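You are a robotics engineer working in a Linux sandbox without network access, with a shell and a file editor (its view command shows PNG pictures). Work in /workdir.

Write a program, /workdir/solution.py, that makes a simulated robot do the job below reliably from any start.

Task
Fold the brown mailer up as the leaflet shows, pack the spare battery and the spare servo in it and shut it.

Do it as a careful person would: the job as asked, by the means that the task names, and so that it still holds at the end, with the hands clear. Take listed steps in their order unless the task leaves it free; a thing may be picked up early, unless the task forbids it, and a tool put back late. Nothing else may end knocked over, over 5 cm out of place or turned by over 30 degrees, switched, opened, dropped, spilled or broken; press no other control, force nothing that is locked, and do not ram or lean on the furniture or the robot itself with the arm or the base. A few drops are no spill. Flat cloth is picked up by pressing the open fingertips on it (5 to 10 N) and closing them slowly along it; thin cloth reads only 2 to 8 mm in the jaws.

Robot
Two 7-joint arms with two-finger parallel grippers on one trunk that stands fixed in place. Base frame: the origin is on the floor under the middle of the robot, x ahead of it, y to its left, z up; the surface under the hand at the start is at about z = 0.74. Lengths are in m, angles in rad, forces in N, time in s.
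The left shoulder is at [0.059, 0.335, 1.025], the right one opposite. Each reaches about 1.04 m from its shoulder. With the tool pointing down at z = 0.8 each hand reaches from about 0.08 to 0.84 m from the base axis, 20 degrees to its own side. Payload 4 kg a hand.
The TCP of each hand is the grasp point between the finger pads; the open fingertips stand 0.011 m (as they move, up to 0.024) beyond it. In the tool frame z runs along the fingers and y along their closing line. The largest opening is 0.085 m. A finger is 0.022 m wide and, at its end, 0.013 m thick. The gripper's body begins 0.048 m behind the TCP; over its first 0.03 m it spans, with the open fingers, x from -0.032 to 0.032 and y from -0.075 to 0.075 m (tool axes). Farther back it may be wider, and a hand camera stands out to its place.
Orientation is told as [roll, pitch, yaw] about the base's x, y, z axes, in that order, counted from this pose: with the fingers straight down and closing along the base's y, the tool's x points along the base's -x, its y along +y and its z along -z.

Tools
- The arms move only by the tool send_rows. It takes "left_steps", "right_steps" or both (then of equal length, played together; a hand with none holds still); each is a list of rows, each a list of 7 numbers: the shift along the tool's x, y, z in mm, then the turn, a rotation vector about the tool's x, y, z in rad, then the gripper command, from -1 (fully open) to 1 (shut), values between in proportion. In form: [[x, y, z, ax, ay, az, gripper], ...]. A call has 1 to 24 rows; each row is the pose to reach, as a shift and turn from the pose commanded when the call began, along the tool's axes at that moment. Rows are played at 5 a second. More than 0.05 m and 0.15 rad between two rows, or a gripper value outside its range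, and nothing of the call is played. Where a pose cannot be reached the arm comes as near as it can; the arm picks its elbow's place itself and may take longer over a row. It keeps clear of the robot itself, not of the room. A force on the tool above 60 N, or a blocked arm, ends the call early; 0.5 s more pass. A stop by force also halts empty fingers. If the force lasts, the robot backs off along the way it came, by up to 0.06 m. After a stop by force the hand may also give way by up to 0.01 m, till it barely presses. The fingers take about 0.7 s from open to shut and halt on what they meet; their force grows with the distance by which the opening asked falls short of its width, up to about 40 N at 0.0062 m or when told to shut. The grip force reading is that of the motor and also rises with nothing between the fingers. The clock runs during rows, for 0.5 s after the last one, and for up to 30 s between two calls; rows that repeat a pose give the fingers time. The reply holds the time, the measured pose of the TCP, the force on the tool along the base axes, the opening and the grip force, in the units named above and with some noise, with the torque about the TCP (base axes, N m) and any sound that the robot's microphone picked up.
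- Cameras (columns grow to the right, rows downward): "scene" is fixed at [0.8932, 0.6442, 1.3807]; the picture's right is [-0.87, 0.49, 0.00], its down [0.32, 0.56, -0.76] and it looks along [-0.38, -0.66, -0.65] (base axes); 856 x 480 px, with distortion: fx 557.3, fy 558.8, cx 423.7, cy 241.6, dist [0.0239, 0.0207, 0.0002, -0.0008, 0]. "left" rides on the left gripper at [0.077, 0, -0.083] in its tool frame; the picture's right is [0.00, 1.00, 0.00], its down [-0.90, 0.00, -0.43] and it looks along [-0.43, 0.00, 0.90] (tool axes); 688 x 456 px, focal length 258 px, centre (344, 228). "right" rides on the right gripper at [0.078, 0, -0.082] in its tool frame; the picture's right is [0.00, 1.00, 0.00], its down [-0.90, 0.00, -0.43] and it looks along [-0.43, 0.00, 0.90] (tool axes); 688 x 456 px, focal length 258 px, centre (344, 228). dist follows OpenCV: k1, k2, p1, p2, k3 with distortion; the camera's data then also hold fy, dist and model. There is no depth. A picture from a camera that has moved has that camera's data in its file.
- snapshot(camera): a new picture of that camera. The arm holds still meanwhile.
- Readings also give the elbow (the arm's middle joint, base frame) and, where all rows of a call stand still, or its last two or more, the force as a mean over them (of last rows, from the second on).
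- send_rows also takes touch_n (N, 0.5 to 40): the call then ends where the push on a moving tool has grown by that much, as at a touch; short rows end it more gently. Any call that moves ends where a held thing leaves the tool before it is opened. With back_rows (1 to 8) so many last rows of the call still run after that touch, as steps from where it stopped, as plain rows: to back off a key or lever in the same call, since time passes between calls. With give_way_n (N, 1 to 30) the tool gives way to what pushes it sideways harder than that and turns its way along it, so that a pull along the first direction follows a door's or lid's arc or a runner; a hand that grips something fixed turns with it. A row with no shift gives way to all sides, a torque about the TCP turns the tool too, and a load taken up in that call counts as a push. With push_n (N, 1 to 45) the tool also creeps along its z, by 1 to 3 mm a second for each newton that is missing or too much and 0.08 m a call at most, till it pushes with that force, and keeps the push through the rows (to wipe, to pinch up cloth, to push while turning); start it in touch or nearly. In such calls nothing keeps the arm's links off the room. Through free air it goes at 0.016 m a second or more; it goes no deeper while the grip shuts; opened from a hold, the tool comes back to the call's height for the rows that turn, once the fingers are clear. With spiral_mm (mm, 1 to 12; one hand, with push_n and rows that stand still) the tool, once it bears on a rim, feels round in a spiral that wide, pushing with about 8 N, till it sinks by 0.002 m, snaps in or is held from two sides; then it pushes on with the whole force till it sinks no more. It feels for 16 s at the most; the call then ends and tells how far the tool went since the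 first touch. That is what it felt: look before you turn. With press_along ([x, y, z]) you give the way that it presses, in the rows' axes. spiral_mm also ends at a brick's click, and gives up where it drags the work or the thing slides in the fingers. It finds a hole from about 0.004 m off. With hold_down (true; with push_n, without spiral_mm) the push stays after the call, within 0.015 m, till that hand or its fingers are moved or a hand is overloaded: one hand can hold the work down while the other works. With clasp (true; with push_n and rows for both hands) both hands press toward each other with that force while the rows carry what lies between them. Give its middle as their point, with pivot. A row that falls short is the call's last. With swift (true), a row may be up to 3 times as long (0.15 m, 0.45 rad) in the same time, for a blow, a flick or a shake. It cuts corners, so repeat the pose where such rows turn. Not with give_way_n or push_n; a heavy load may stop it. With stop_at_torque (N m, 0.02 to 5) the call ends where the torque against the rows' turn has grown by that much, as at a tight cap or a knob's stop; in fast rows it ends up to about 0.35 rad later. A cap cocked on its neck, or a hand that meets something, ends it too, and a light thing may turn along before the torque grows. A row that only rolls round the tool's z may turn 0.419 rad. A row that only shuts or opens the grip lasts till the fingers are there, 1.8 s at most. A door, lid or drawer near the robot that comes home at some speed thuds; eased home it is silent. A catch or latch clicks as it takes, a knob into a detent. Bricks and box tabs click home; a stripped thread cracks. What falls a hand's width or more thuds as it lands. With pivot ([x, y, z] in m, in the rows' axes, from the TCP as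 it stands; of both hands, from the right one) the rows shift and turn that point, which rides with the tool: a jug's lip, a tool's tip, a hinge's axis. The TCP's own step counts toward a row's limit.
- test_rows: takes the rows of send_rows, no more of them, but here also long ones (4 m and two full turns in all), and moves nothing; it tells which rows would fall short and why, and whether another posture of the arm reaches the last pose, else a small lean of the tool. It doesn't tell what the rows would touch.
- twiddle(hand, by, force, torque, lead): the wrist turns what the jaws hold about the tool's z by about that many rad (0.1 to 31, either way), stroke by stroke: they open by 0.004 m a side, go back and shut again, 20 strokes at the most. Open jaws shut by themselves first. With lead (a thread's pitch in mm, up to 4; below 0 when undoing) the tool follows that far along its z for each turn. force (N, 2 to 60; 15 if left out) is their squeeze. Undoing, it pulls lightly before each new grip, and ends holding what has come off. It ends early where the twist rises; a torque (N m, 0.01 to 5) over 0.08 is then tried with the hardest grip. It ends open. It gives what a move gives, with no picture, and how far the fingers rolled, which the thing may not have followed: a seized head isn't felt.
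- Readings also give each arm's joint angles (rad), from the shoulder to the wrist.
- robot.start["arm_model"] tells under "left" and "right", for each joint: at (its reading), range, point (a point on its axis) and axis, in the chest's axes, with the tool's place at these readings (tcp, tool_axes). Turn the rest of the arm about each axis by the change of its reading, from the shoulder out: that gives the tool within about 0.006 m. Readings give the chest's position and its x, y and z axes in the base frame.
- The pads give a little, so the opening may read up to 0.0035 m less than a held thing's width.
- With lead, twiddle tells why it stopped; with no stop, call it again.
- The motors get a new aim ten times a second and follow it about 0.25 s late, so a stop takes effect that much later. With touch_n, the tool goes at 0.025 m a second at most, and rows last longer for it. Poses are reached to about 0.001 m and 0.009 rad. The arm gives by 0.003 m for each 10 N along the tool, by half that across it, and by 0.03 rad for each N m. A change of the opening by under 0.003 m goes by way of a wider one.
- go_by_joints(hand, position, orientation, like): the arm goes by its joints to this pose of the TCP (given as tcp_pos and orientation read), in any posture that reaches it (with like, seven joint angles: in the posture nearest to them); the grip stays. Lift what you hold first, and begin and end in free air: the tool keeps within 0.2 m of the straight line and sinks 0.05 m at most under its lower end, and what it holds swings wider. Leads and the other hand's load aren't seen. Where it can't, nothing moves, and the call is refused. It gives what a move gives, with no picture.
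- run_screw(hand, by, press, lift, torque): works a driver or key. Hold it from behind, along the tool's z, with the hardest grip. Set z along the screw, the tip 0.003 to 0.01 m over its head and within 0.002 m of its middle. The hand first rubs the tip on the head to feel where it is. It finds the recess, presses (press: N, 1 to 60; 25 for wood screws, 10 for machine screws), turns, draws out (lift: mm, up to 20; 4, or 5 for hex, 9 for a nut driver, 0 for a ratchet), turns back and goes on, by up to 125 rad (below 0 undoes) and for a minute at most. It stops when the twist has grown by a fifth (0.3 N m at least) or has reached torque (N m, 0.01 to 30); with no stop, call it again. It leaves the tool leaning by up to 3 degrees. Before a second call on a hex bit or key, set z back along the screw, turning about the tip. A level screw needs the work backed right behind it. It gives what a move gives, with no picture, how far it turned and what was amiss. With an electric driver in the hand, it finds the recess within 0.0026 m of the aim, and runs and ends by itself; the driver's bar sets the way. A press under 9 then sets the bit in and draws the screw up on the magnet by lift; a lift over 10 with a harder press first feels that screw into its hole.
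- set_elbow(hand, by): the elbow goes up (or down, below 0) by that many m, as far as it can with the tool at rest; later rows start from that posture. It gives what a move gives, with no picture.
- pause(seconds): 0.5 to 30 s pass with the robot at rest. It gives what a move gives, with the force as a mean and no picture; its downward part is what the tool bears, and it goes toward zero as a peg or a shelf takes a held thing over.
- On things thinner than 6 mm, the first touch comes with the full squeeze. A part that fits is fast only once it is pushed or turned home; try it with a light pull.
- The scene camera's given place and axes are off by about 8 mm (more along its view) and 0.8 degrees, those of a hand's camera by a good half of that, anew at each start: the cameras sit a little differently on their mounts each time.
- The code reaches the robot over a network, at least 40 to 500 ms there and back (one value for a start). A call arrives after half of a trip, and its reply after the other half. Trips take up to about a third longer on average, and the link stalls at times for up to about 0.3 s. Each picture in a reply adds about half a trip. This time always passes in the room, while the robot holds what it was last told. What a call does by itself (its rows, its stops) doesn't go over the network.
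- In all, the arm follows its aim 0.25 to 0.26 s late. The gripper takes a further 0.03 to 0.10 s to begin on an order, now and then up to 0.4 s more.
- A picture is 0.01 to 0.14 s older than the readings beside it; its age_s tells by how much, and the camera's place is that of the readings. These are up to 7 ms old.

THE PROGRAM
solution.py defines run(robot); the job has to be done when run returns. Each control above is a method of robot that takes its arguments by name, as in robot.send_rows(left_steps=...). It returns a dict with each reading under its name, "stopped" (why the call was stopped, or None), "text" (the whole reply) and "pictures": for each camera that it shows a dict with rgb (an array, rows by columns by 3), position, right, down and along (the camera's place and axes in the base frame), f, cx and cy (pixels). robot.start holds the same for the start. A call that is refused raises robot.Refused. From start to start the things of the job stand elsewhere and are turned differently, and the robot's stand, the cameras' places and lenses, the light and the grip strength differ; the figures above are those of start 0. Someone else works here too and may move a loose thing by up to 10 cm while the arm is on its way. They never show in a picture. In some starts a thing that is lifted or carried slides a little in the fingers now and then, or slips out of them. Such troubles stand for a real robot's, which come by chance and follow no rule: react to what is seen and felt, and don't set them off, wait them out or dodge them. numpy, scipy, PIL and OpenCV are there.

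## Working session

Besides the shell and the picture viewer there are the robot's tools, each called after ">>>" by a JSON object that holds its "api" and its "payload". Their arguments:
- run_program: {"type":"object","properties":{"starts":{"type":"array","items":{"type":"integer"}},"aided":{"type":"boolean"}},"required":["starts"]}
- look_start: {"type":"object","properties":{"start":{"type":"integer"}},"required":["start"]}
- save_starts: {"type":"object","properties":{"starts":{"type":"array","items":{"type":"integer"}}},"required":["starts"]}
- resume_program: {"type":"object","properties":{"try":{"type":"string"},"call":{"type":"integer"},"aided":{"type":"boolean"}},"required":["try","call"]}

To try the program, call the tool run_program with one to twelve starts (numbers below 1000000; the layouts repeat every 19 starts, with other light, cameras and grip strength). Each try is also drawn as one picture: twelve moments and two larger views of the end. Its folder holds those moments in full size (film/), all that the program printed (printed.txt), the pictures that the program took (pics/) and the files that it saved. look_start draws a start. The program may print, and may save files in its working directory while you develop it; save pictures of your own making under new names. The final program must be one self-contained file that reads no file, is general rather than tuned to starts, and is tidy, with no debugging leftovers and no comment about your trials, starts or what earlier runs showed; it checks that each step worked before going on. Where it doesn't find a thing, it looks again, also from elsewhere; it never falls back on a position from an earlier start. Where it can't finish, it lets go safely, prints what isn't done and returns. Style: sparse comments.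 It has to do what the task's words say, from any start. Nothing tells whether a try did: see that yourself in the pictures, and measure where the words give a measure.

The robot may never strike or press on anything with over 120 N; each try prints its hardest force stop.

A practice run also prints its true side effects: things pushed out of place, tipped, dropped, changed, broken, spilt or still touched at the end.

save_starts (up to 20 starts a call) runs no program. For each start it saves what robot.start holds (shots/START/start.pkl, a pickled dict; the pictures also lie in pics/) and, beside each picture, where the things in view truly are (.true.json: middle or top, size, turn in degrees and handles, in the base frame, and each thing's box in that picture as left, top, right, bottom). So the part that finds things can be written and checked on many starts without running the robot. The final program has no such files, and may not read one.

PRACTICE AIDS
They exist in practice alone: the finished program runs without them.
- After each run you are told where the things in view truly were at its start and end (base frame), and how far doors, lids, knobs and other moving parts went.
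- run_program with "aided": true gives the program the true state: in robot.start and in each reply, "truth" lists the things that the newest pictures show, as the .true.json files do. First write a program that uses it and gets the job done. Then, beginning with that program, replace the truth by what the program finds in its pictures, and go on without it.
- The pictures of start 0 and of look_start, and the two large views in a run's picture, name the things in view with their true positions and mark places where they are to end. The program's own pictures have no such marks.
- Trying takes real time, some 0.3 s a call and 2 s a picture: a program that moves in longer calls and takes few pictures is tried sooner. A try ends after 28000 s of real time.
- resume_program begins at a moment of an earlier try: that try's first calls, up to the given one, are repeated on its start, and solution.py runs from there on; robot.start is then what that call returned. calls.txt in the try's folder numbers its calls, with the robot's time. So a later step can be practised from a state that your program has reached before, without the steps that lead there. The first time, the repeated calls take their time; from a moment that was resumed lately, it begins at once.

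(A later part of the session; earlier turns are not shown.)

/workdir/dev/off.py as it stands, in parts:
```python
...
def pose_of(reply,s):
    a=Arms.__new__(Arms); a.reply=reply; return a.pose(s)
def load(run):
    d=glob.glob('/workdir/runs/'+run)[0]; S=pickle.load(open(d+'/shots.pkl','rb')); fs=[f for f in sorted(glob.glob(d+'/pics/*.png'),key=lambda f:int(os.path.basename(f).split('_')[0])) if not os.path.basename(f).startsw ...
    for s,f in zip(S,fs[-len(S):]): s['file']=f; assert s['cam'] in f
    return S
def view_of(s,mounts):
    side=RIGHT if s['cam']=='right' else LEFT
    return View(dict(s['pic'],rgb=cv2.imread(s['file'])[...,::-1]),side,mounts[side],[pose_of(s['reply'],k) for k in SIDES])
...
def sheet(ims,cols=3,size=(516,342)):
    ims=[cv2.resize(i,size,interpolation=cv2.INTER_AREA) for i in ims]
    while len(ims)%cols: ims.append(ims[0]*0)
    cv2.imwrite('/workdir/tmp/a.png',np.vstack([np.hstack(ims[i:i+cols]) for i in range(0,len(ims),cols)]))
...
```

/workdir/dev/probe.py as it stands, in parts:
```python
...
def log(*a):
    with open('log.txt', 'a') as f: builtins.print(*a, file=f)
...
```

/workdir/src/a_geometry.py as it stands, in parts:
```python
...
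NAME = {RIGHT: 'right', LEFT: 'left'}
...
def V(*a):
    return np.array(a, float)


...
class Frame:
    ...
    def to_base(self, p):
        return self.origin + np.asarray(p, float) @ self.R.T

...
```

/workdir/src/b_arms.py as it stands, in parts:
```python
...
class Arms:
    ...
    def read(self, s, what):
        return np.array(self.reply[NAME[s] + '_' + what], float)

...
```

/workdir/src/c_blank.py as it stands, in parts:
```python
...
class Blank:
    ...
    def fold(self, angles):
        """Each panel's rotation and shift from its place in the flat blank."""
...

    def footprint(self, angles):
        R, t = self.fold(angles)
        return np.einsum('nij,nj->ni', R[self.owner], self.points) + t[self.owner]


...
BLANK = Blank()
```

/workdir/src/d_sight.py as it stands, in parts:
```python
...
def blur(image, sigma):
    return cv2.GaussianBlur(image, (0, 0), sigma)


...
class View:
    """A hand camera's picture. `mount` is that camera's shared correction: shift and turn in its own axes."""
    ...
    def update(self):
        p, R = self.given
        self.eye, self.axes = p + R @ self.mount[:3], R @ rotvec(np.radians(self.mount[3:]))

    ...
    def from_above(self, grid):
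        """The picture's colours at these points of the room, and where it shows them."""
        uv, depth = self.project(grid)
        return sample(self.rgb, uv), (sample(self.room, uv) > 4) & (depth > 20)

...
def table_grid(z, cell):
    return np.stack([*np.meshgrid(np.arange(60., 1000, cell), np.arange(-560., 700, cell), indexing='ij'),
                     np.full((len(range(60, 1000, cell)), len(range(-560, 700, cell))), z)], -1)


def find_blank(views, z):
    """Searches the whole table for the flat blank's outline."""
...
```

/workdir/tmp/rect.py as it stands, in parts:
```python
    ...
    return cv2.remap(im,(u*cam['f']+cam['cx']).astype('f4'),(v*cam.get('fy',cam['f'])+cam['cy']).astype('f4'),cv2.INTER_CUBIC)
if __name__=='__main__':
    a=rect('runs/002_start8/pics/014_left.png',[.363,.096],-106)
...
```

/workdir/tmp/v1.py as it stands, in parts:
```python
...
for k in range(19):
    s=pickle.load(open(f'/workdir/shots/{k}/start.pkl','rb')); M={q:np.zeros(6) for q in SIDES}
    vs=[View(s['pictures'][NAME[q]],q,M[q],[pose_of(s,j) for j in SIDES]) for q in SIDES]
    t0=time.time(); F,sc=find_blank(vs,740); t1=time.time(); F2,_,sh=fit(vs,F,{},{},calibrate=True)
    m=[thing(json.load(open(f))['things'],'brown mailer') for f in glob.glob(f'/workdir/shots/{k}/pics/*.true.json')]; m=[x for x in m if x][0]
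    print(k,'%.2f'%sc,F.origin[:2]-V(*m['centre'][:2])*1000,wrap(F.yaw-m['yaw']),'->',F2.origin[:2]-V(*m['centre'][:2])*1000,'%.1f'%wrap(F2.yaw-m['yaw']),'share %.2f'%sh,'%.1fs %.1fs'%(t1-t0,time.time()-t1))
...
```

```bash
cd /workdir && cat dev/lib4.py dev/e18.py dev/e19.py dev/e22.py dev/sim.py; cat dev/log.sh; cat mk.sh; cat shots/18/pics/*scene*.true.json | head -80
```

```text
def lid_frame(b,l):
    u=lambda a:Y*cosd(a)+Z*sind(a)
    return V(0,46.5,1.5)+53.1*u(b),u(b+l),u(b+l+90)
def now(r,n,d): return r.T.get(n,{'now':d})['now']
def wing_pose(s,b,l,a,rad=31):
    "the open hand's front finger on a wing, the other behind the lid"
    B,u,n=lid_frame(b,l); R=rot('x',b-90)@mirrored(s,0,68,0); k=np.sign(R[:,1]@n)
    m=s*X*sind(a)-n*cosd(a); pts=(FINGER*V(1,k,1))@R.T
    c=B+50*u+s*67.3*X+rad*(s*X*cosd(a)+n*sind(a))+m*(1.5-(pts@m).min())
    g=4*round((44 if a<85 else (c-B)@n-1.5+np.interp(a,[85,110],[12,0]))/4)
    return put(c,R,g,(0,k*(g/2+3)))
def tuck_grip(b,l,t,g,back=0,lean=72,x=32,rad=28):
    B,u,n=lid_frame(b,l); R=rot('x',b+l+t-90)@hand(0,lean,0)
    return put(B+89.5*u+x*X+rad*(u*cosd(t)+n*sind(t))-R[:,2]*back,R)[0],R,g
def ear_grip(s,b,g,back=0):
    Q=rot('x',b-90); R=Q@mirrored(s,270,0,-20)
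    return put(V(s*75,46.5,1.5)+Q@V(0,-19,27)-R[:,2]*back,R)[0],R,g
def rim_pose(s,z=0): return put((s*79.8,-15,58.5+z),mirrored(s,0,15,-20),0,(-4,0))
def press_rim(r,F,s,n=35,top=None,**other):
    h='right' if s>0 else 'left'
    r.reach(top,**{h:world(F,[rim_pose(s,25)])[0]},**other); F=look(r,h); r.via(h,world(F,[rim_pose(s,6),rim_pose(s,2)]))
    r.play({h:[(*r.cmd[h],0)]*8},push_n=n,hold_down=True,press_along=(r.cmd[h][1].T@-Z).tolist()); rep(r,F,'hold',h)
def tuck(r,tmax=100):
    h='right'; F=look(r,h); b,l,t=now(r,'back wall',88),now(r,'lid',1),now(r,'tuck flap',6)
    r.via(h,world(F,[tuck_grip(b,l,t,40,55)]+[tuck_grip(b,l,t,g) for g in (40,20,0,0)])); rep(r,F,'pinch',h)
    r.via(h,world(F,[tuck_grip(b,l,a,0) for a in [*np.arange(t,tmax,7),tmax]])); rep(r,F,'bent',h); r.angles(h); print(np.degrees(r.q(h)))
    r.robot.pause(seconds=3)
    r.via(h,world(F,[tuck_grip(b,l,a,0) for a in np.arange(tmax-7,58,-7)]+[tuck_grip(b,l,55,g) for g in (16,32,32)]+[tuck_grip(b,l,55,32,90)])); r.angles(h)
def wing(r,s,amax=163):
    h='right' if s>0 else 'left'; F=look(r,h)
    b,l=now(r,'back wall',88),now(r,'lid',1)
    P0=wing_pose(s,b,l,0); n=lid_frame(b,l)[2]
    K=[(b,l,0),(b+1,8,12),(b+1,12,40),(b+1,9,75),(b,4,100),(b,0,130),(b,0,amax)]
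    r.via(h,world(F,[rise(P0,s*60,10,0),rise(P0,*(s*30*X-10*n)),rise(P0,*(-10*n))]))
    for k in range(0,len(K)-1,2):
        r.via(h,world(F,[wing_pose(s,*q) for q in keyed(K[k:k+3],8)])); rep(r,F,'wing',h); r.angles(h)
    r.robot.pause(seconds=6)
    r.via(h,world(F,[wing_pose(s,b,0,a) for a in (152,140,128,116,108,101,95,89,83,77,70)]+[rise(wing_pose(s,b,0,70),s*50,0,20)])); r.angles(h)
def corner_pose(b,beta,c,theta,g):
    "the rear pad's end on the lid, c from the tuck's crease"
    B,u,n=lid_frame(b,beta-b); R=rot('x',theta)@hand(180,20,0); g=4*round(g/4)
    return put(B+(89.5-c)*u-1.5*n+10*X+22*X,R,g,(-11,np.sign(R[1,1])*g/2))
def corner_key(beta,t,c=25,a=28):
    e=V(-c,-1.5)-V(a*cosd(t)+1.5*sind(t),a*sind(t)-1.5*cosd(t))
    return beta,c,(beta+np.degrees(np.arctan2(e[1],e[0]))+180)%360-180,np.linalg.norm(e)
def shut_lid(r):
    h='right'; F=look(r,h); b,l=now(r,'back wall',88),now(r,'lid',1)
    K=[(b+l,15,0,80),(115,20,-6,80),(145,25,-14,80),(145,25,-13,56),corner_key(144,75),corner_key(143,95),corner_key(143,113),corner_key(158,113),(158,25,15,48),(170,28,5,52),(184,30,0,56)]
    P0=corner_pose(b,*K[0])
    r.reach(**{h:world(F,[rise(P0,0,8,70)])[0]})
    r.via(h,world(F,[rise(P0,0,8,0)]))
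    for k in range(len(K)-1):
        r.via(h,world(F,[corner_pose(b,*q) for q in keyed(K[k:k+2],6)]+[corner_pose(b,*K[k+1])])); rep(r,F,'shut',h); r.angles(h,'left')
    r.robot.pause(seconds=8)
    P=corner_pose(b,*K[-1]); r.via(h,world(F,[rise(P,0,0,z) for z in (3,6,9,12,16,24,40,80)])); r.angles(h,'left','scene')
    r.robot.pause(seconds=8); r.angles(h,'left')
def side_roll(r,s):
    h='right' if s>0 else 'left'; F=look(r,h); o=48
    K=[(o-4,44,32,44),(70,44,27,44),(91,45,18,40),(91,37,10,38),(91,31,4,32),(91,26,0,20),(91,25,0,14),(91,25,0,8),(91,19,0,8),(91,13,0,8),(91,8,0,8)]
    P=[straddle(s,*K[0])]
    r.via(h,world(F,[rise(P[0],s*10,0,55),rise(P[0],s*5,0,25),rise(P[0],s*3,0,10)]))
    for a,b in ((0,7),(7,8),(8,9),(9,10)):
        P=[straddle(s,*k) for k in keyed(K[a:b+1],7)]
        r.via(h,world(F,P)); rep(r,F,'roll',h); click='click' in r.last['text']; r.angles(h)
        if click: break
    r.via(h,world(F,[(*rise(P[-1],0,0,z)[:2],g) for z,g in ((3,8),(4,16),(4,30),(4,30),(80,30))])); r.angles(h)
def iron_pose(s,t,lean,n):
    "the fingertips' end on the ridge over the top strip, pressing with n"
    R=mirrored(s,270,lean,-8); d=V(s*sind(lean),0,cosd(lean))
    c=V(s*78.3,0,54.5)+6.9*V(-s*sind(t),0,cosd(t))+d*3
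    return put(c-n*d*V(.8,0,.4),R)
def side_iron(r,s):
    h='right' if s>0 else 'left'; F=look(r,h); o,t,i=side_angles(r,h)
    if o>70 or o<20: o,t,i=48,3,47
    P=[shut_on(s,*k) for k in keyed([(o,t,i,45,30),(90,t+3,i+3,45,30)],8)]
    K=[(10,30,5),(20,30,12),(35,28,18),(55,20,22),(75,8,26),(92,0,30)]
    r.reach(**{h:world(F,[rise(P[0],s*15,0,0)])[0]})
    r.via(h,world(F,P)); rep(r,F,'iron',h); r.angles(h)
    for k in K: r.via(h,world(F,[iron_pose(s,*k)]*2)); rep(r,F,'iron',h); r.angles(h)
    r.robot.pause(seconds=6)
    r.via(h,world(F,[rise(iron_pose(s,90,0,0),s*x,0,z) for x,z in ((0,2),(4,10),(12,22),(20,40),(20,55))])); r.angles(h)
def side_roll(r,s):
    h='right' if s>0 else 'left'; F=look(r,h); o=49
    K=[(o-4,44,32,44),(70,44,27,44),(91,45,18,40),(91,37,10,38),(91,30,4,32),(91,26,0,24),(91,27,0,20),(91,28,0,16),(91,29,0,12),(91,31,0,8),(91,31,0,4),(91,25,0,4),(91,19,0,4),(91,13,0,4)]
    P=[straddle(s,*K[0])]
    r.via(h,world(F,[rise(P[0],s*10,0,55),rise(P[0],s*5,0,25),rise(P[0],s*3,0,10)]))
    for a,b in ((0,5),(5,7),(7,9),(9,10),(10,11),(11,12),(12,13)):
        P=[straddle(s,*k) for k in keyed(K[a:b+1],7)]
        r.via(h,world(F,P)); rep(r,F,'roll',h); click='click' in r.last['text']; r.angles(h)
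        if click: break
    p,R=r.cmd[h]; p=V(*p[:2],r.pos(h)[2])
    r.via(h,[(p+Z*z,R,g) for z,g in ((0,r.gap[h]),(0,16),(0,30),(0,30),(70,30))]); r.angles(h)
    return click
def run(robot):
    r=Bot(robot); r.gap['left']=0
    tuck(r); wing(r,1)
def run(robot):
    r=Bot(robot); F=look(r,'left','right'); h='left'
    R0=rot('z',12)@hand(180,62,0)
    def P(b):
        R=rot('x',(b-90)*.5)@R0
        return on_face(V(52,46.5,1.5),Y,Z,b,44,R)
    R=mirrored(-1,0,20,0); G=lambda z,g:(put((45,-46.5,z),R)[0],R,g)
    r.reach(930,left=world(F,[G(75,26)])[0],right=world(F,[rise(P(60),90,8,30)])[0])
    r.via(h,world(F,[G(35,26),G(35,26),G(35,0),G(35,0)]))
    r.play({h:[(*r.cmd[h],0)]*7},push_n=30,hold_down=True,press_along=(r.cmd[h][1].T@-Z).tolist()); rep(r,F,'hold',h)
    h='right'; F=look(r,h)
    r.via(h,world(F,[rise(P(60),45,8,0),rise(P(60),0,8,0)]))
    for b in (62,68,74,80,86,92,98):
        r.via(h,world(F,[P(b-3),P(b),P(b),P(b)])); rep(r,F,'push',h); r.angles(h,'scene')
    r.via(h,world(F,[P(b) for b in (92,86,80,70,60)]+[rise(P(60),60,8,10)])); r.angles(h,'scene')
def run(robot):
    r=Bot(robot); r.gap['left']=0; F=look(r,'left','right')
    side_iron(r,1)
    if side_roll(r,1): side_seat(r,1)
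    unpinch(r,'left'); r.angles('left','right','scene')
import sys,os,pickle,cv2,functools,builtins
import numpy as np
exec(open('/workdir/dev/lib0.py').read()); exec(open('/workdir/dev/model.py').read()); exec(open('/workdir/dev/e4.py').read())
print=builtins.print
@functools.lru_cache(None)
def hand_pts(g):
    pts=[];names=[]
    for nm,lo,hi in hand_boxes(g):
        ax=[np.linspace(lo[i],hi[i],max(2,int((hi[i]-lo[i])/(4 if nm in('pad','back','knuckle') else 9))+1)) for i in range(3)]
        G=np.stack(np.meshgrid(*ax),-1).reshape(-1,3); G=G[((G==lo)|(G==hi)).any(1)]
        pts.append(G); names+=[nm]*len(G)
    return np.vstack(pts),np.array(names)
def poly_dist(P,poly):
    A=np.array(poly); B=np.roll(A,-1,0); d=B-A; w=P[:,None]-A
    t=np.clip((w*d).sum(-1)/np.maximum((d*d).sum(-1),1e-9),0,1); D=np.linalg.norm(w-t[...,None]*d,axis=-1).min(1)
    c=((A[:,1]>P[:,None,1])!=(B[:,1]>P[:,None,1]))&(P[:,None,0]<A[:,0]+w[...,1]*d[:,0]/np.where(d[:,1]==0,1e-9,d[:,1]))
    return np.where(c.sum(1)%2,0,D)
def clear(pose,ang,touch=(),limit=40):
    "pose in mailer frame; worst (dist, hand part, panel), pads may meet the panels in touch"
    p,R,g=pose; H,N=hand_pts(round(g)); W=H@R.T+p; out=[]
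    fing=np.isin(N,('pad','back'))
    m=~fing; i=W[m,2].argmin(); out.append((W[m,2][i]-3,N[m][i],'table'))
    for n,(Rn,tn) in fold(ang).items():
        L=(W-tn)@Rn; poly=np.array(PANELS[n][3]); m=(abs(L[:,2]-1.5)<limit)&(L[:,:2]>poly.min(0)-limit).all(1)&(L[:,:2]<poly.max(0)+limit).all(1)
        if n in touch or abs(Rn[2,2])>.999 and tn[2]<1: m&=~fing
        if not m.any(): continue
        D=np.hypot(poly_dist(L[m,:2],poly),L[m,2]-1.5)-1.5; i=D.argmin(); out.append((D[i],N[m][i],n))
    return min(out)
def between(a,b):
    H,N=hand_pts(round(a[2])); L=(H@a[1].T+a[0]-b[0])@b[1]; out=[]
    for nm,lo,hi in hand_boxes(b[2]):
        D=np.linalg.norm(np.maximum(0,np.maximum(lo-L,L-hi)),axis=1); i=D.argmin(); out.append((D[i],N[i],nm))
    return min(out)
F0=Frame(0,0,0,0)
def fmt(c): return '%.0f %s/%s'%c
def draw(ang,poses,az=-60,el=30,size=480,scale=1.2,centre=(0,0,70)):
    d=V(cosd(az)*cosd(el),sind(az)*cosd(el),sind(el)); r=unit(np.cross([0,0,1.],d)); u=np.cross(d,r)
    zb=np.full((size,size),-1e9); im=np.full((size,size,3),235,'u1'); Y,X=np.mgrid[:size,:size]
    def face(P,col):
        Q=np.c_[(P-centre)@r*scale+size/2,size/2-(P-centre)@u*scale,(P-centre)@d]
        n=np.cross(Q-Q.mean(0),np.roll(Q,-1,0)-Q.mean(0)).sum(0)
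        if abs(n[2])<1e-6: return
        m=np.zeros((size,size),'u1'); q=np.round(Q[:,:2]).astype('i4'); cv2.fillPoly(m,[q],1); cv2.polylines(m,[q],True,2)
        z=np.clip(Q[0,2]-(n[0]*(X-Q[0,0])+n[1]*(Y-Q[0,1]))/n[2],Q[:,2].min(),Q[:,2].max()); k=(m>0)&(z>zb-.5)
        nn=unit(np.cross(P-P.mean(0),np.roll(P,-1,0)-P.mean(0)).sum(0)); zb[k]=z[k]; im[k]=np.array(col)*(.6+.4*abs(nn@unit((.3,-.5,.8)))); im[k&(m==2)]=30
    for n,(R,t) in fold(ang).items(): face(np.array([(*q,1.5) for q in PANELS[n][3]])@R.T+t,(100,170,225))
    for (p,R,g),col in zip(poses,((220,140,120),(120,200,120))):
        for nm,lo,hi in hand_boxes(g):
            for a in range(3):
                b,c=(a+1)%3,(a+2)%3
                for e in (lo,hi):
                    P=np.zeros((4,3)); P[:,a]=e[a]; P[:,b]=[lo[b],hi[b],hi[b],lo[b]]; P[:,c]=[lo[c],lo[c],hi[c],hi[c]]; face(P@R.T+p,col)
    return im
START=pickle.load(open('/workdir/shots/16/start.pkl','rb')); KIN={h:Kin(START,h) for h in ('left','right')}
#!/bin/bash
d=$(ls -d /workdir/runs/* | tail -${1:-1} | head -1); echo $d; cat $d/log.txt
#!/bin/bash
cd /workdir; cat dev/lib0.py dev/e4.py dev/lib1.py dev/lib2.py dev/lib3.py dev/lib4.py dev/$1.py > solution.py; python3 -m py_compile solution.py
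{"time_s": 0.0, "things": [{"name": "brown mailer", "centre": [0.322, -0.01, 0.741], "size": [0.156, 0.093, 0.003], "yaw": -124.0, "tilt": 0, "foot_top_z": [0.74, 0.743], "box": [294, 246, 376, 313]}, {"name": "spare battery", "centre": [0.336, -0.24, 0.748], "size": [0.052, 0.03, 0.016], "yaw": -69.0, "tilt": 0, "foot_top_z": [0.74, 0.756], "box": [384, 349, 426, 386]}, {"name": "brown mailer inside", "top": [0.325, -0.012, 0.743], "size": [0.112, 0.066], "yaw": -124.0}, {"name": "spare servo", "centre": [0.341, -0.321, 0.749], "size": [0.045, 0.037, 0.017], "yaw": -61.0, "tilt": 0, "foot_top_z": [0.74, 0.757], "box": [416, 392, 456, 430]}, {"name": "brown mailer left outer wall", "centre": [0.38, 0.077, 0.741], "moves": "turns", "axis": [0.83, -0.56, 0.0], "pivot": [0.366, 0.055, 0.741], "now": -0.0, "shut_open": [90.0, 0.0], "box": [322, 229, 383, 250]}, {"name": "brown mailer left back ear", "centre": [0.434, 0.029, 0.741], "handles": [[0.439, 0.043, 0.741]], "moves": "turns", "axis": [0.83, -0.56, 0.0], "pivot": [0.425, 0.011, 0.741], "now": 0.0, "shut_open": [90.0, 0.0], "box": [377, 238, 406, 254]}, {"name": "brown mailer back wall", "centre": [0.383, -0.051, 0.741], "moves": "turns", "axis": [-0.56, -0.83, 0.0], "pivot": [0.361, -0.036, 0.741], "now": -0.0, "shut_open": [90.0, 0.0], "box": [356, 252, 407, 315]}, {"name": "brown mailer left wall top", "centre": [0.397, 0.102, 0.741], "moves": "turns", "axis": [0.83, -0.56, 0.0], "pivot": [0.395, 0.099, 0.741], "now": -0.0, "shut_open": [90.0, 0.0], "box": [332, 227, 381, 233]}, {"name": "brown mailer left front ear", "centre": [0.315, 0.108, 0.741], "handles": [[0.327, 0.118, 0.741]], "moves": "turns", "axis": [0.83, -0.56, 0.0], "pivot": [0.302, 0.093, 0.741], "now": -0.0, "shut_open": [90.0, 0.0], "box": [293, 232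, 325, 247]}, {"name": "brown mailer left inner wall", "centre": [0.413, 0.126, 0.741], "handles": [[0.423, 0.141, 0.741]], "moves": "turns", "axis": [0.83, -0.56, 0.0], "pivot": [0.399, 0.104, 0.741], "now": -0.0, "shut_open": [90.0, 0.0], "box": [332, 211, 385, 231]}, {"name": "brown mailer front wall", "centre": [0.262, 0.03, 0.741], "moves": "turns", "axis": [0.56, 0.83, 0.0], "pivot": [0.283, 0.016, 0.741], "now": 0.0, "shut_open": [90.0, 0.0], "box": [261, 245, 321, 307]}, {"name": "brown mailer left lid wing", "centre": [0.49, -0.019, 0.741], "handles": [[0.507, -0.01, 0.741]], "moves": "turns", "axis": [0.83, -0.56, 0.0], "pivot": [0.478, -0.034, 0.741], "now": 0.0, "shut_open": [90.0, 0.0], "box": [408, 243, 456, 261]}, {"name": "brown mailer lid", "centre": [0.442, -0.091, 0.741], "moves": "turns", "axis": [-0.56, -0.83, 0.0], "pivot": [0.405, -0.066, 0.741], "now": -0.0, "shut_open": [90.0, 0.0], "box": [392, 257, 460, 317]}, {"name": "brown mailer right back ear", "centre": [0.329, -0.129, 0.741], "handles": [[0.317, -0.139, 0.741]], "moves": "turns", "axis": [-0.83, 0.56, 0.0], "pivot": [0.342, -0.114, 0.741], "now": 0.0, "shut_open": [90.0, 0.0], "box": [352, 311, 389, 334]}, {"name": "brown mailer right outer wall", "centre": [0.264, -0.097, 0.741], "moves": "turns", "axis": [-0.83, 0.56, 0.0], "pivot": [0.278, -0.075, 0.741], "now": -0.0, "shut_open": [90.0, 0.0], "box": [282, 307, 355, 339]}, {"name": "brown mailer right front ear", "centre": [0.21, -0.049, 0.741], "handles": [[0.205, -0.063, 0.741]], "moves": "turns", "axis": [-0.83, 0.56, 0.0], "pivot": [0.219, -0.031, 0.741], "now": -0.0, "shut_open": [90.0, 0.0], "box": [259, 303, 293, 325]}]}
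```

```bash
cd /workdir && cat > tmp/v2.py <<'E'
exec(open('/workdir/dev/off.py').read())
ims=[]
for run in ('056_start0','056_start9'):
    S=load(run); M={q:np.zeros(6) for q in SIDES}; vs=[view_of(s,M) for s in S]
    F,sc=find_blank(vs[:6],740); F,_,sh=fit(vs,F,{},{},(14,14,8,5,3,3,3),True)
    g=table_grid(740,4)
    for v in vs[:6]:
        rgb,sh=v.from_above(g); ims.append((rgb*sh[...,None])[::-1,::-1,::-1].astype('u1'))
sheet(ims,4,(378,282))
E
python3 tmp/v2.py; cat tmp/ortho.py | head -30
```

```text
import cv2,numpy as np,pickle,sys
def proj(p,P):
    d=P-np.array(p['position'])*1000; z=d@np.array(p['along']); x=d@np.array(p['right'])/z; y=d@np.array(p['down'])/z
    return (p['f']*x+p['cx']).astype('f4'),(p['f']*y+p['cy']).astype('f4')
xs=np.arange(950,100,-2.); ys=np.arange(600,-500,-2.)
Yg,Xg=np.meshgrid(ys,xs); P=np.dstack([Xg,Yg,np.full_like(Xg,740)])
rows=[]
for k in map(int,sys.argv[1:]):
    s=pickle.load(open(f'shots/{k}/start.pkl','rb')); row=[]
    for c in ('scene','left','right'):
        p=s['pictures'][c]; im=cv2.remap(np.ascontiguousarray(p['rgb'][...,::-1]),*proj(p,P),cv2.INTER_LINEAR)
        im=(255*(im/255.)**.7).astype('u1')
        for x in range(200,950,100): cv2.line(im,(0,(950-x)//2),(550,(950-x)//2),(0,0,255),1); cv2.putText(im,str(x),(2,(950-x)//2-2),0,.4,(0,255,255))
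        for y in range(-400,600,100): cv2.line(im,((600-y)//2,0),((600-y)//2,430),(0,0,255),1); cv2.putText(im,str(y),((600-y)//2+2,12),0,.4,(0,255,255))
        row.append(im)
    rows.append(np.hstack(row))
cv2.imwrite('tmp/a.png',np.vstack(rows))
```

View /workdir/tmp/a.png

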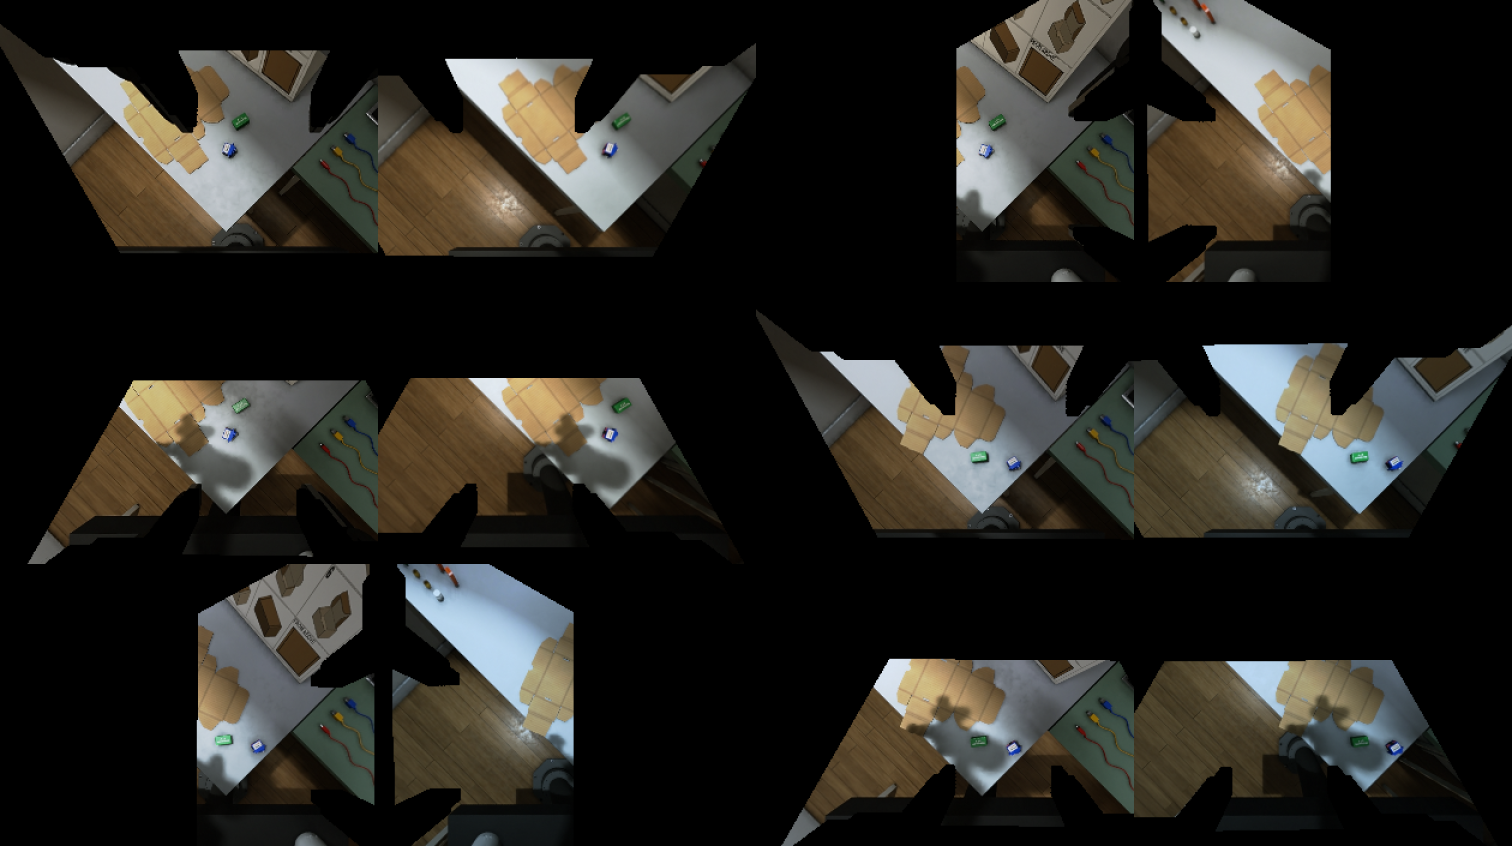

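```bash
cd /workdir && cat > src/e_table.py <<'E'
class Table:
    """A map of the table top: how far each place is from its edge and from what stands on it."""
    CELL = 4

    def __init__(self, views, frame, items):
        self.grid = table_grid(frame.origin[2], self.CELL)
        covered = self.mask([frame.to_base(BLANK.filling({}))]) | self.grown(self.mask([[p] for p in items]), 44)
        covered = self.grown(covered, 12)
        known = self.grown(covered, 16) & ~covered
        maps = [(view.side, *view.from_above(self.grid)) for view in views]
        patches = []
        for side in SIDES:
            tones = [(np.log(blur(rgb, .7) + 10) @ TINTS, shown) for s, rgb, shown in maps if s == side]
            usual = np.median(np.vstack([tone[known & shown] for tone, shown in tones]), 0)
            for tone, shown in tones:
                steep = np.sqrt((np.array(np.gradient(tone, axis=(0, 1))) ** 2).sum((0, 3)))
                even = shown & (steep < .07) & (abs(tone - usual) < (1.5, .25, .12)).all(2)
                patches.append(cv2.connectedComponents(self.grown(even, -8).astype('u1'))[1])
        free = known.copy()
        for _, patch in itertools.product(range(2), patches):
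            met = np.bincount(patch[free], minlength=patch.max() + 1) > 25
            free |= met[patch] & (patch > 0)
        free &= ~known | np.any(patches, 0)
        top = np.zeros(free.shape, 'u1')
        cv2.fillConvexPoly(top, cv2.convexHull(cv2.findNonZero(self.grown(free, 14).astype('u1'))), 1)
        free = self.grown(self.grown(free | covered, 34), -20)
        self.inside = self.distance(top > 0) - self.distance(top == 0)
        self.clear = self.distance(free | (self.inside < 12))

    def cells(self, points):
        return (np.asarray(points)[..., :2] - self.grid[0, 0, :2]) / self.CELL

    def at(self, field, points):
        i, j = np.moveaxis(np.clip(np.round(self.cells(points)).astype(int), 0, np.array(field.shape) - 1), -1, 0)
        return field[i, j]

    def mask(self, clouds):
        mask = np.zeros(self.grid.shape[:2], bool)
        for points in clouds:
            i, j = np.clip(np.round(self.cells(points)).astype(int), 0, np.array(mask.shape) - 1).T
            mask[i, j] = True
        return mask

    def distance(self, mask):
        return cv2.distanceTransform(mask.astype('u1'), cv2.DIST_L2, 5) * self.CELL

    def grown(self, mask, by):
        return self.distance(~mask) <= by if by > 0 else self.distance(mask) > -by


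TINTS = np.array([[1 / 3, 1 / 3, 1 / 3], [1, 0, -1], [-.5, 1, -.5]]).T


E
python3 - <<'E'
import re
p='/workdir/src/c_blank.py'; s=open(p).read()
s=s.replace('''    def footprint(self, angles):
        R, t = self.fold(angles)
        return np.einsum('nij,nj->ni', R[self.owner], self.points) + t[self.owner]
''','''    def filling(self, angles, step=4):
        """Points all over the card."""
        R, t = self.fold(angles)
        v, u = np.array(np.nonzero(self.label[::2 * step, ::2 * step] >= 0)) * 2 * step
        owner, points = self.label[v, u], np.c_[u / 2 - 250, v / 2 - 250, np.full(len(u), 1.5)]
        return np.einsum('nij,nj->ni', R[owner], points) + t[owner]
''')
open(p,'w').write(s)
E
cat > tmp/v3.py <<'E'
exec(open('/workdir/dev/off.py').read())
def truth(k):
    T={}
    for f in glob.glob(f'/workdir/shots/{k}/pics/*.true.json'): T.update({t['name']:t for t in json.load(open(f))['things']})
    return T
def show(tb,vs,k):
    acc=0;n=0
    for v in vs:
        rgb,sh=v.from_above(tb.grid); acc=acc+rgb*sh[...,None]; n=n+sh
    im=(255*(acc/np.maximum(n,1)[...,None]/255)**.7).astype('u1')[...,::-1].copy()
    im[abs(tb.inside)<=4]=(0,255,0); im[tb.clear==0]=im[tb.clear==0]//2+np.array((0,0,127),'u1')
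    im=im[::-1,::-1].copy(); cv2.putText(im,str(k),(5,20),0,.7,(0,255,255),2); return im
if __name__=='__main__':
  ims=[]
  for k in range(19):
    s=pickle.load(open(f'/workdir/shots/{k}/start.pkl','rb')); M={q:np.zeros(6) for q in SIDES}
    vs=[View(s['pictures'][NAME[q]],q,M[q],[pose_of(s,j) for j in SIDES]) for q in SIDES]
    if k in (0,9): vs+=[view_of(x,M) for x in load('056_start%d'%k)][:4]
    F,sc=find_blank(vs,740); F,_,sh=fit(vs,F,{},{},calibrate=True); T=truth(k)
    tb=Table(vs,F,[V(*T[n]['centre'])*1000 for n in ('spare battery','spare servo')]); ims.append(show(tb,vs,k))
  sheet(ims,5,(315,235))
E
python3 tmp/v3.py
```

```text
(no output)
```

View /workdir/tmp/a.png

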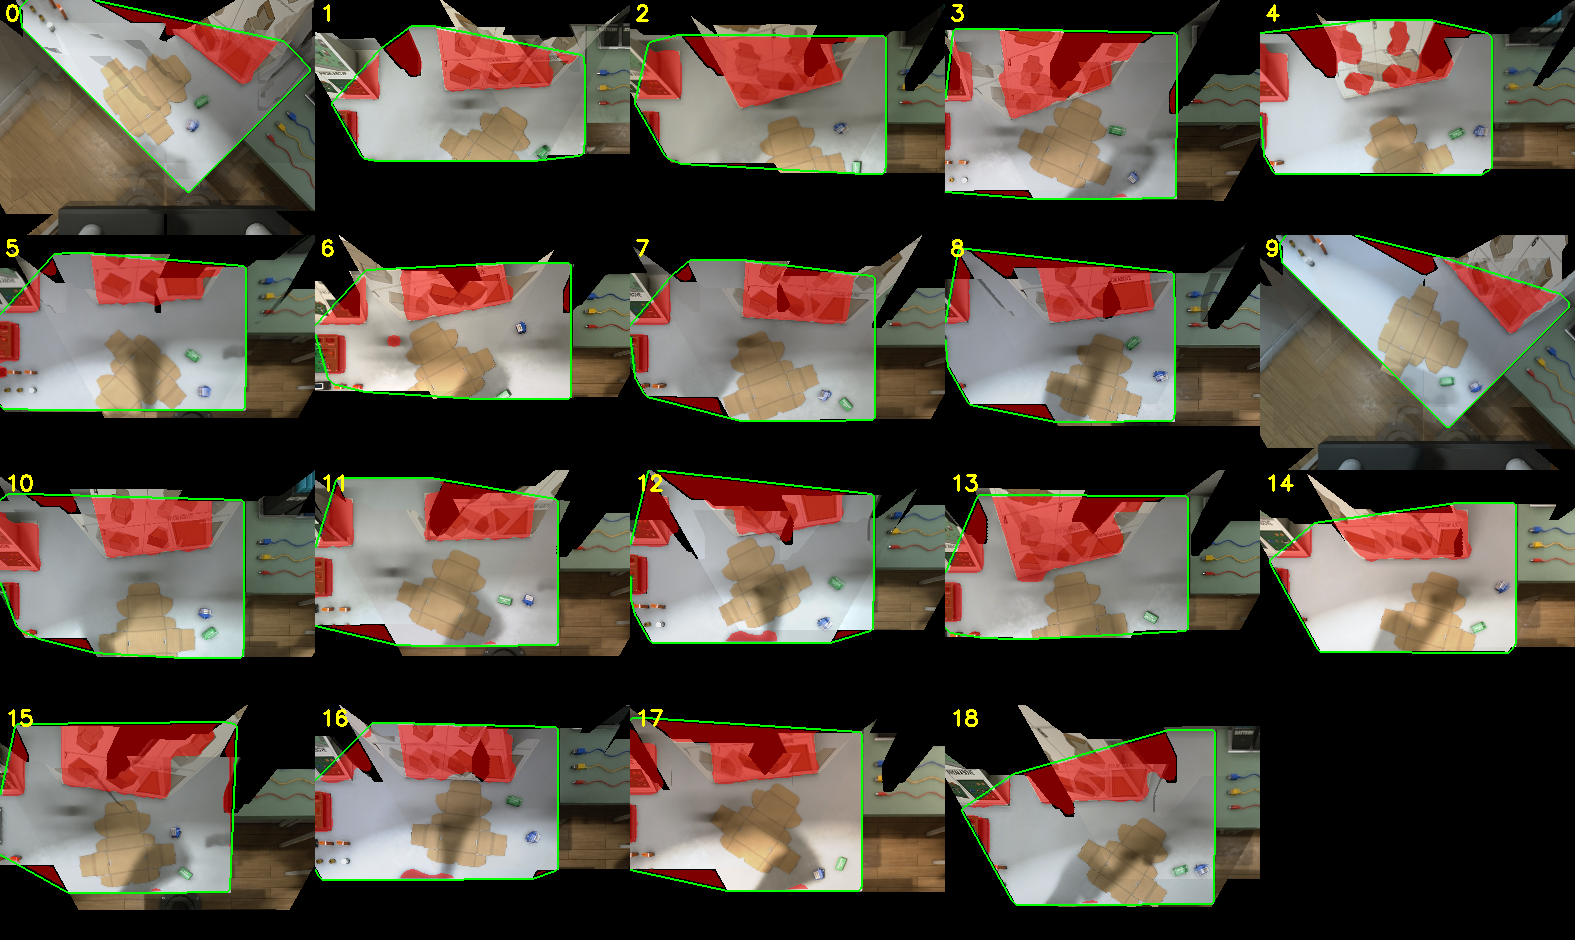

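```bash
cd /workdir && cat > tmp/v4.py <<'E'
__name__='x'
exec(open('/workdir/tmp/v3.py').read())
ims=[]
for k in (4,12,16):
    s=pickle.load(open(f'/workdir/shots/{k}/start.pkl','rb')); M={q:np.zeros(6) for q in SIDES}
    vs=[View(s['pictures'][NAME[q]],q,M[q],[pose_of(s,j) for j in SIDES]) for q in SIDES]
    g=table_grid(740,4)
    for v in vs:
        rgb,sh=v.from_above(g); tone=np.log(blur(rgb,.7)+10)@TINTS
        steep=np.sqrt((np.array(np.gradient(tone,axis=(0,1)))**2).sum((0,3)))
        u=np.median(tone[60:130,80:220].reshape(-1,3),0)
        ims+=[(rgb*sh[...,None])[::-1,::-1,::-1].astype('u1'),np.dstack([np.clip(x,0,255) for x in (steep*3000*sh,steep*3000*sh,128+(tone[...,1]-u[1])*800*sh)])[::-1,::-1].astype('u1')]
sheet(ims,4,(378,282))
E
python3 tmp/v4.py
```

```text
(no output)
```

View /workdir/tmp/a.png

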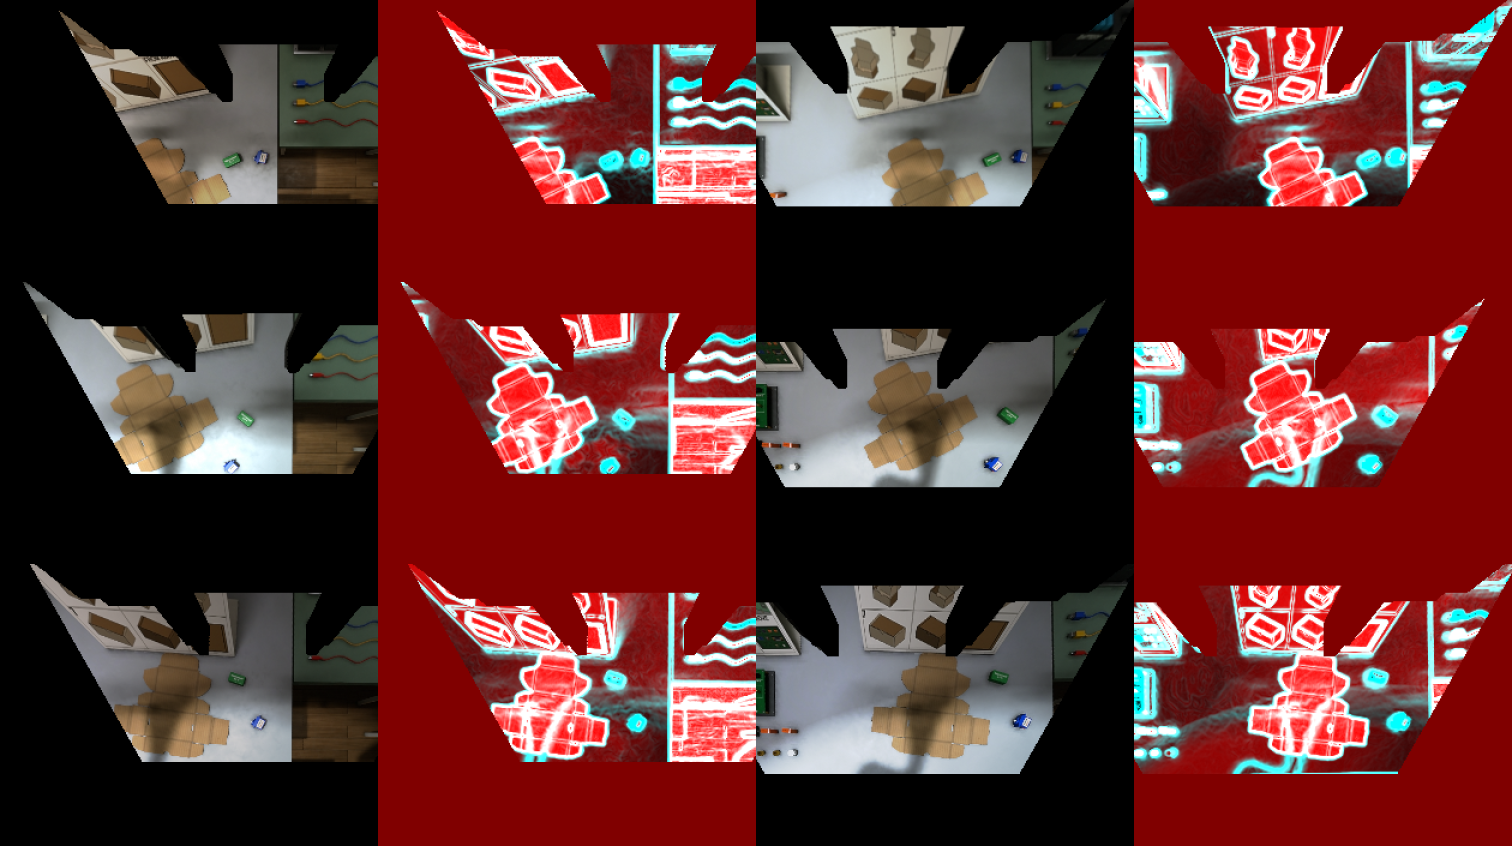

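```bash
cd /workdir && cat > tmp/v5.py <<'E'
__name__='x'
exec(open('/workdir/tmp/v3.py').read())
ims=[]
def crop(v,t):
    c=V(*t['centre'])*1000; F=Frame(c[0],c[1],t['yaw'],756)
    u=np.arange(-50,50,.4); g=F.to_base(np.stack([*np.meshgrid(u,u),np.zeros((len(u),len(u)))],-1))
    rgb,sh=v.from_above(g)
    if sh.mean()<.9: return
    im=(255*(rgb/255)**.7).astype('u1')[...,::-1].copy(); a,b=V(*t['size'][:2])*1000/2
    cv2.rectangle(im,(int(125-a*2.5),int(125-b*2.5)),(int(125+a*2.5),int(125+b*2.5)),(0,0,255),1); ims.append(im)
for k in (0,9):
    S=load('056_start%d'%k); M={q:np.zeros(6) for q in SIDES}; vs=[view_of(s,M) for s in S]
    F,sc=find_blank(vs[:6],740); F,_,sh=fit(vs,F,{},{},(14,14,8,5,3,3,3),True); T=truth(k)
    for n in ('spare battery','spare servo'):
        for v in (vs[0],vs[2],vs[4],vs[6]): crop(v,T[n])
sheet(ims,6,(250,250))
E
python3 tmp/v5.py
```

```text
(no output)
```

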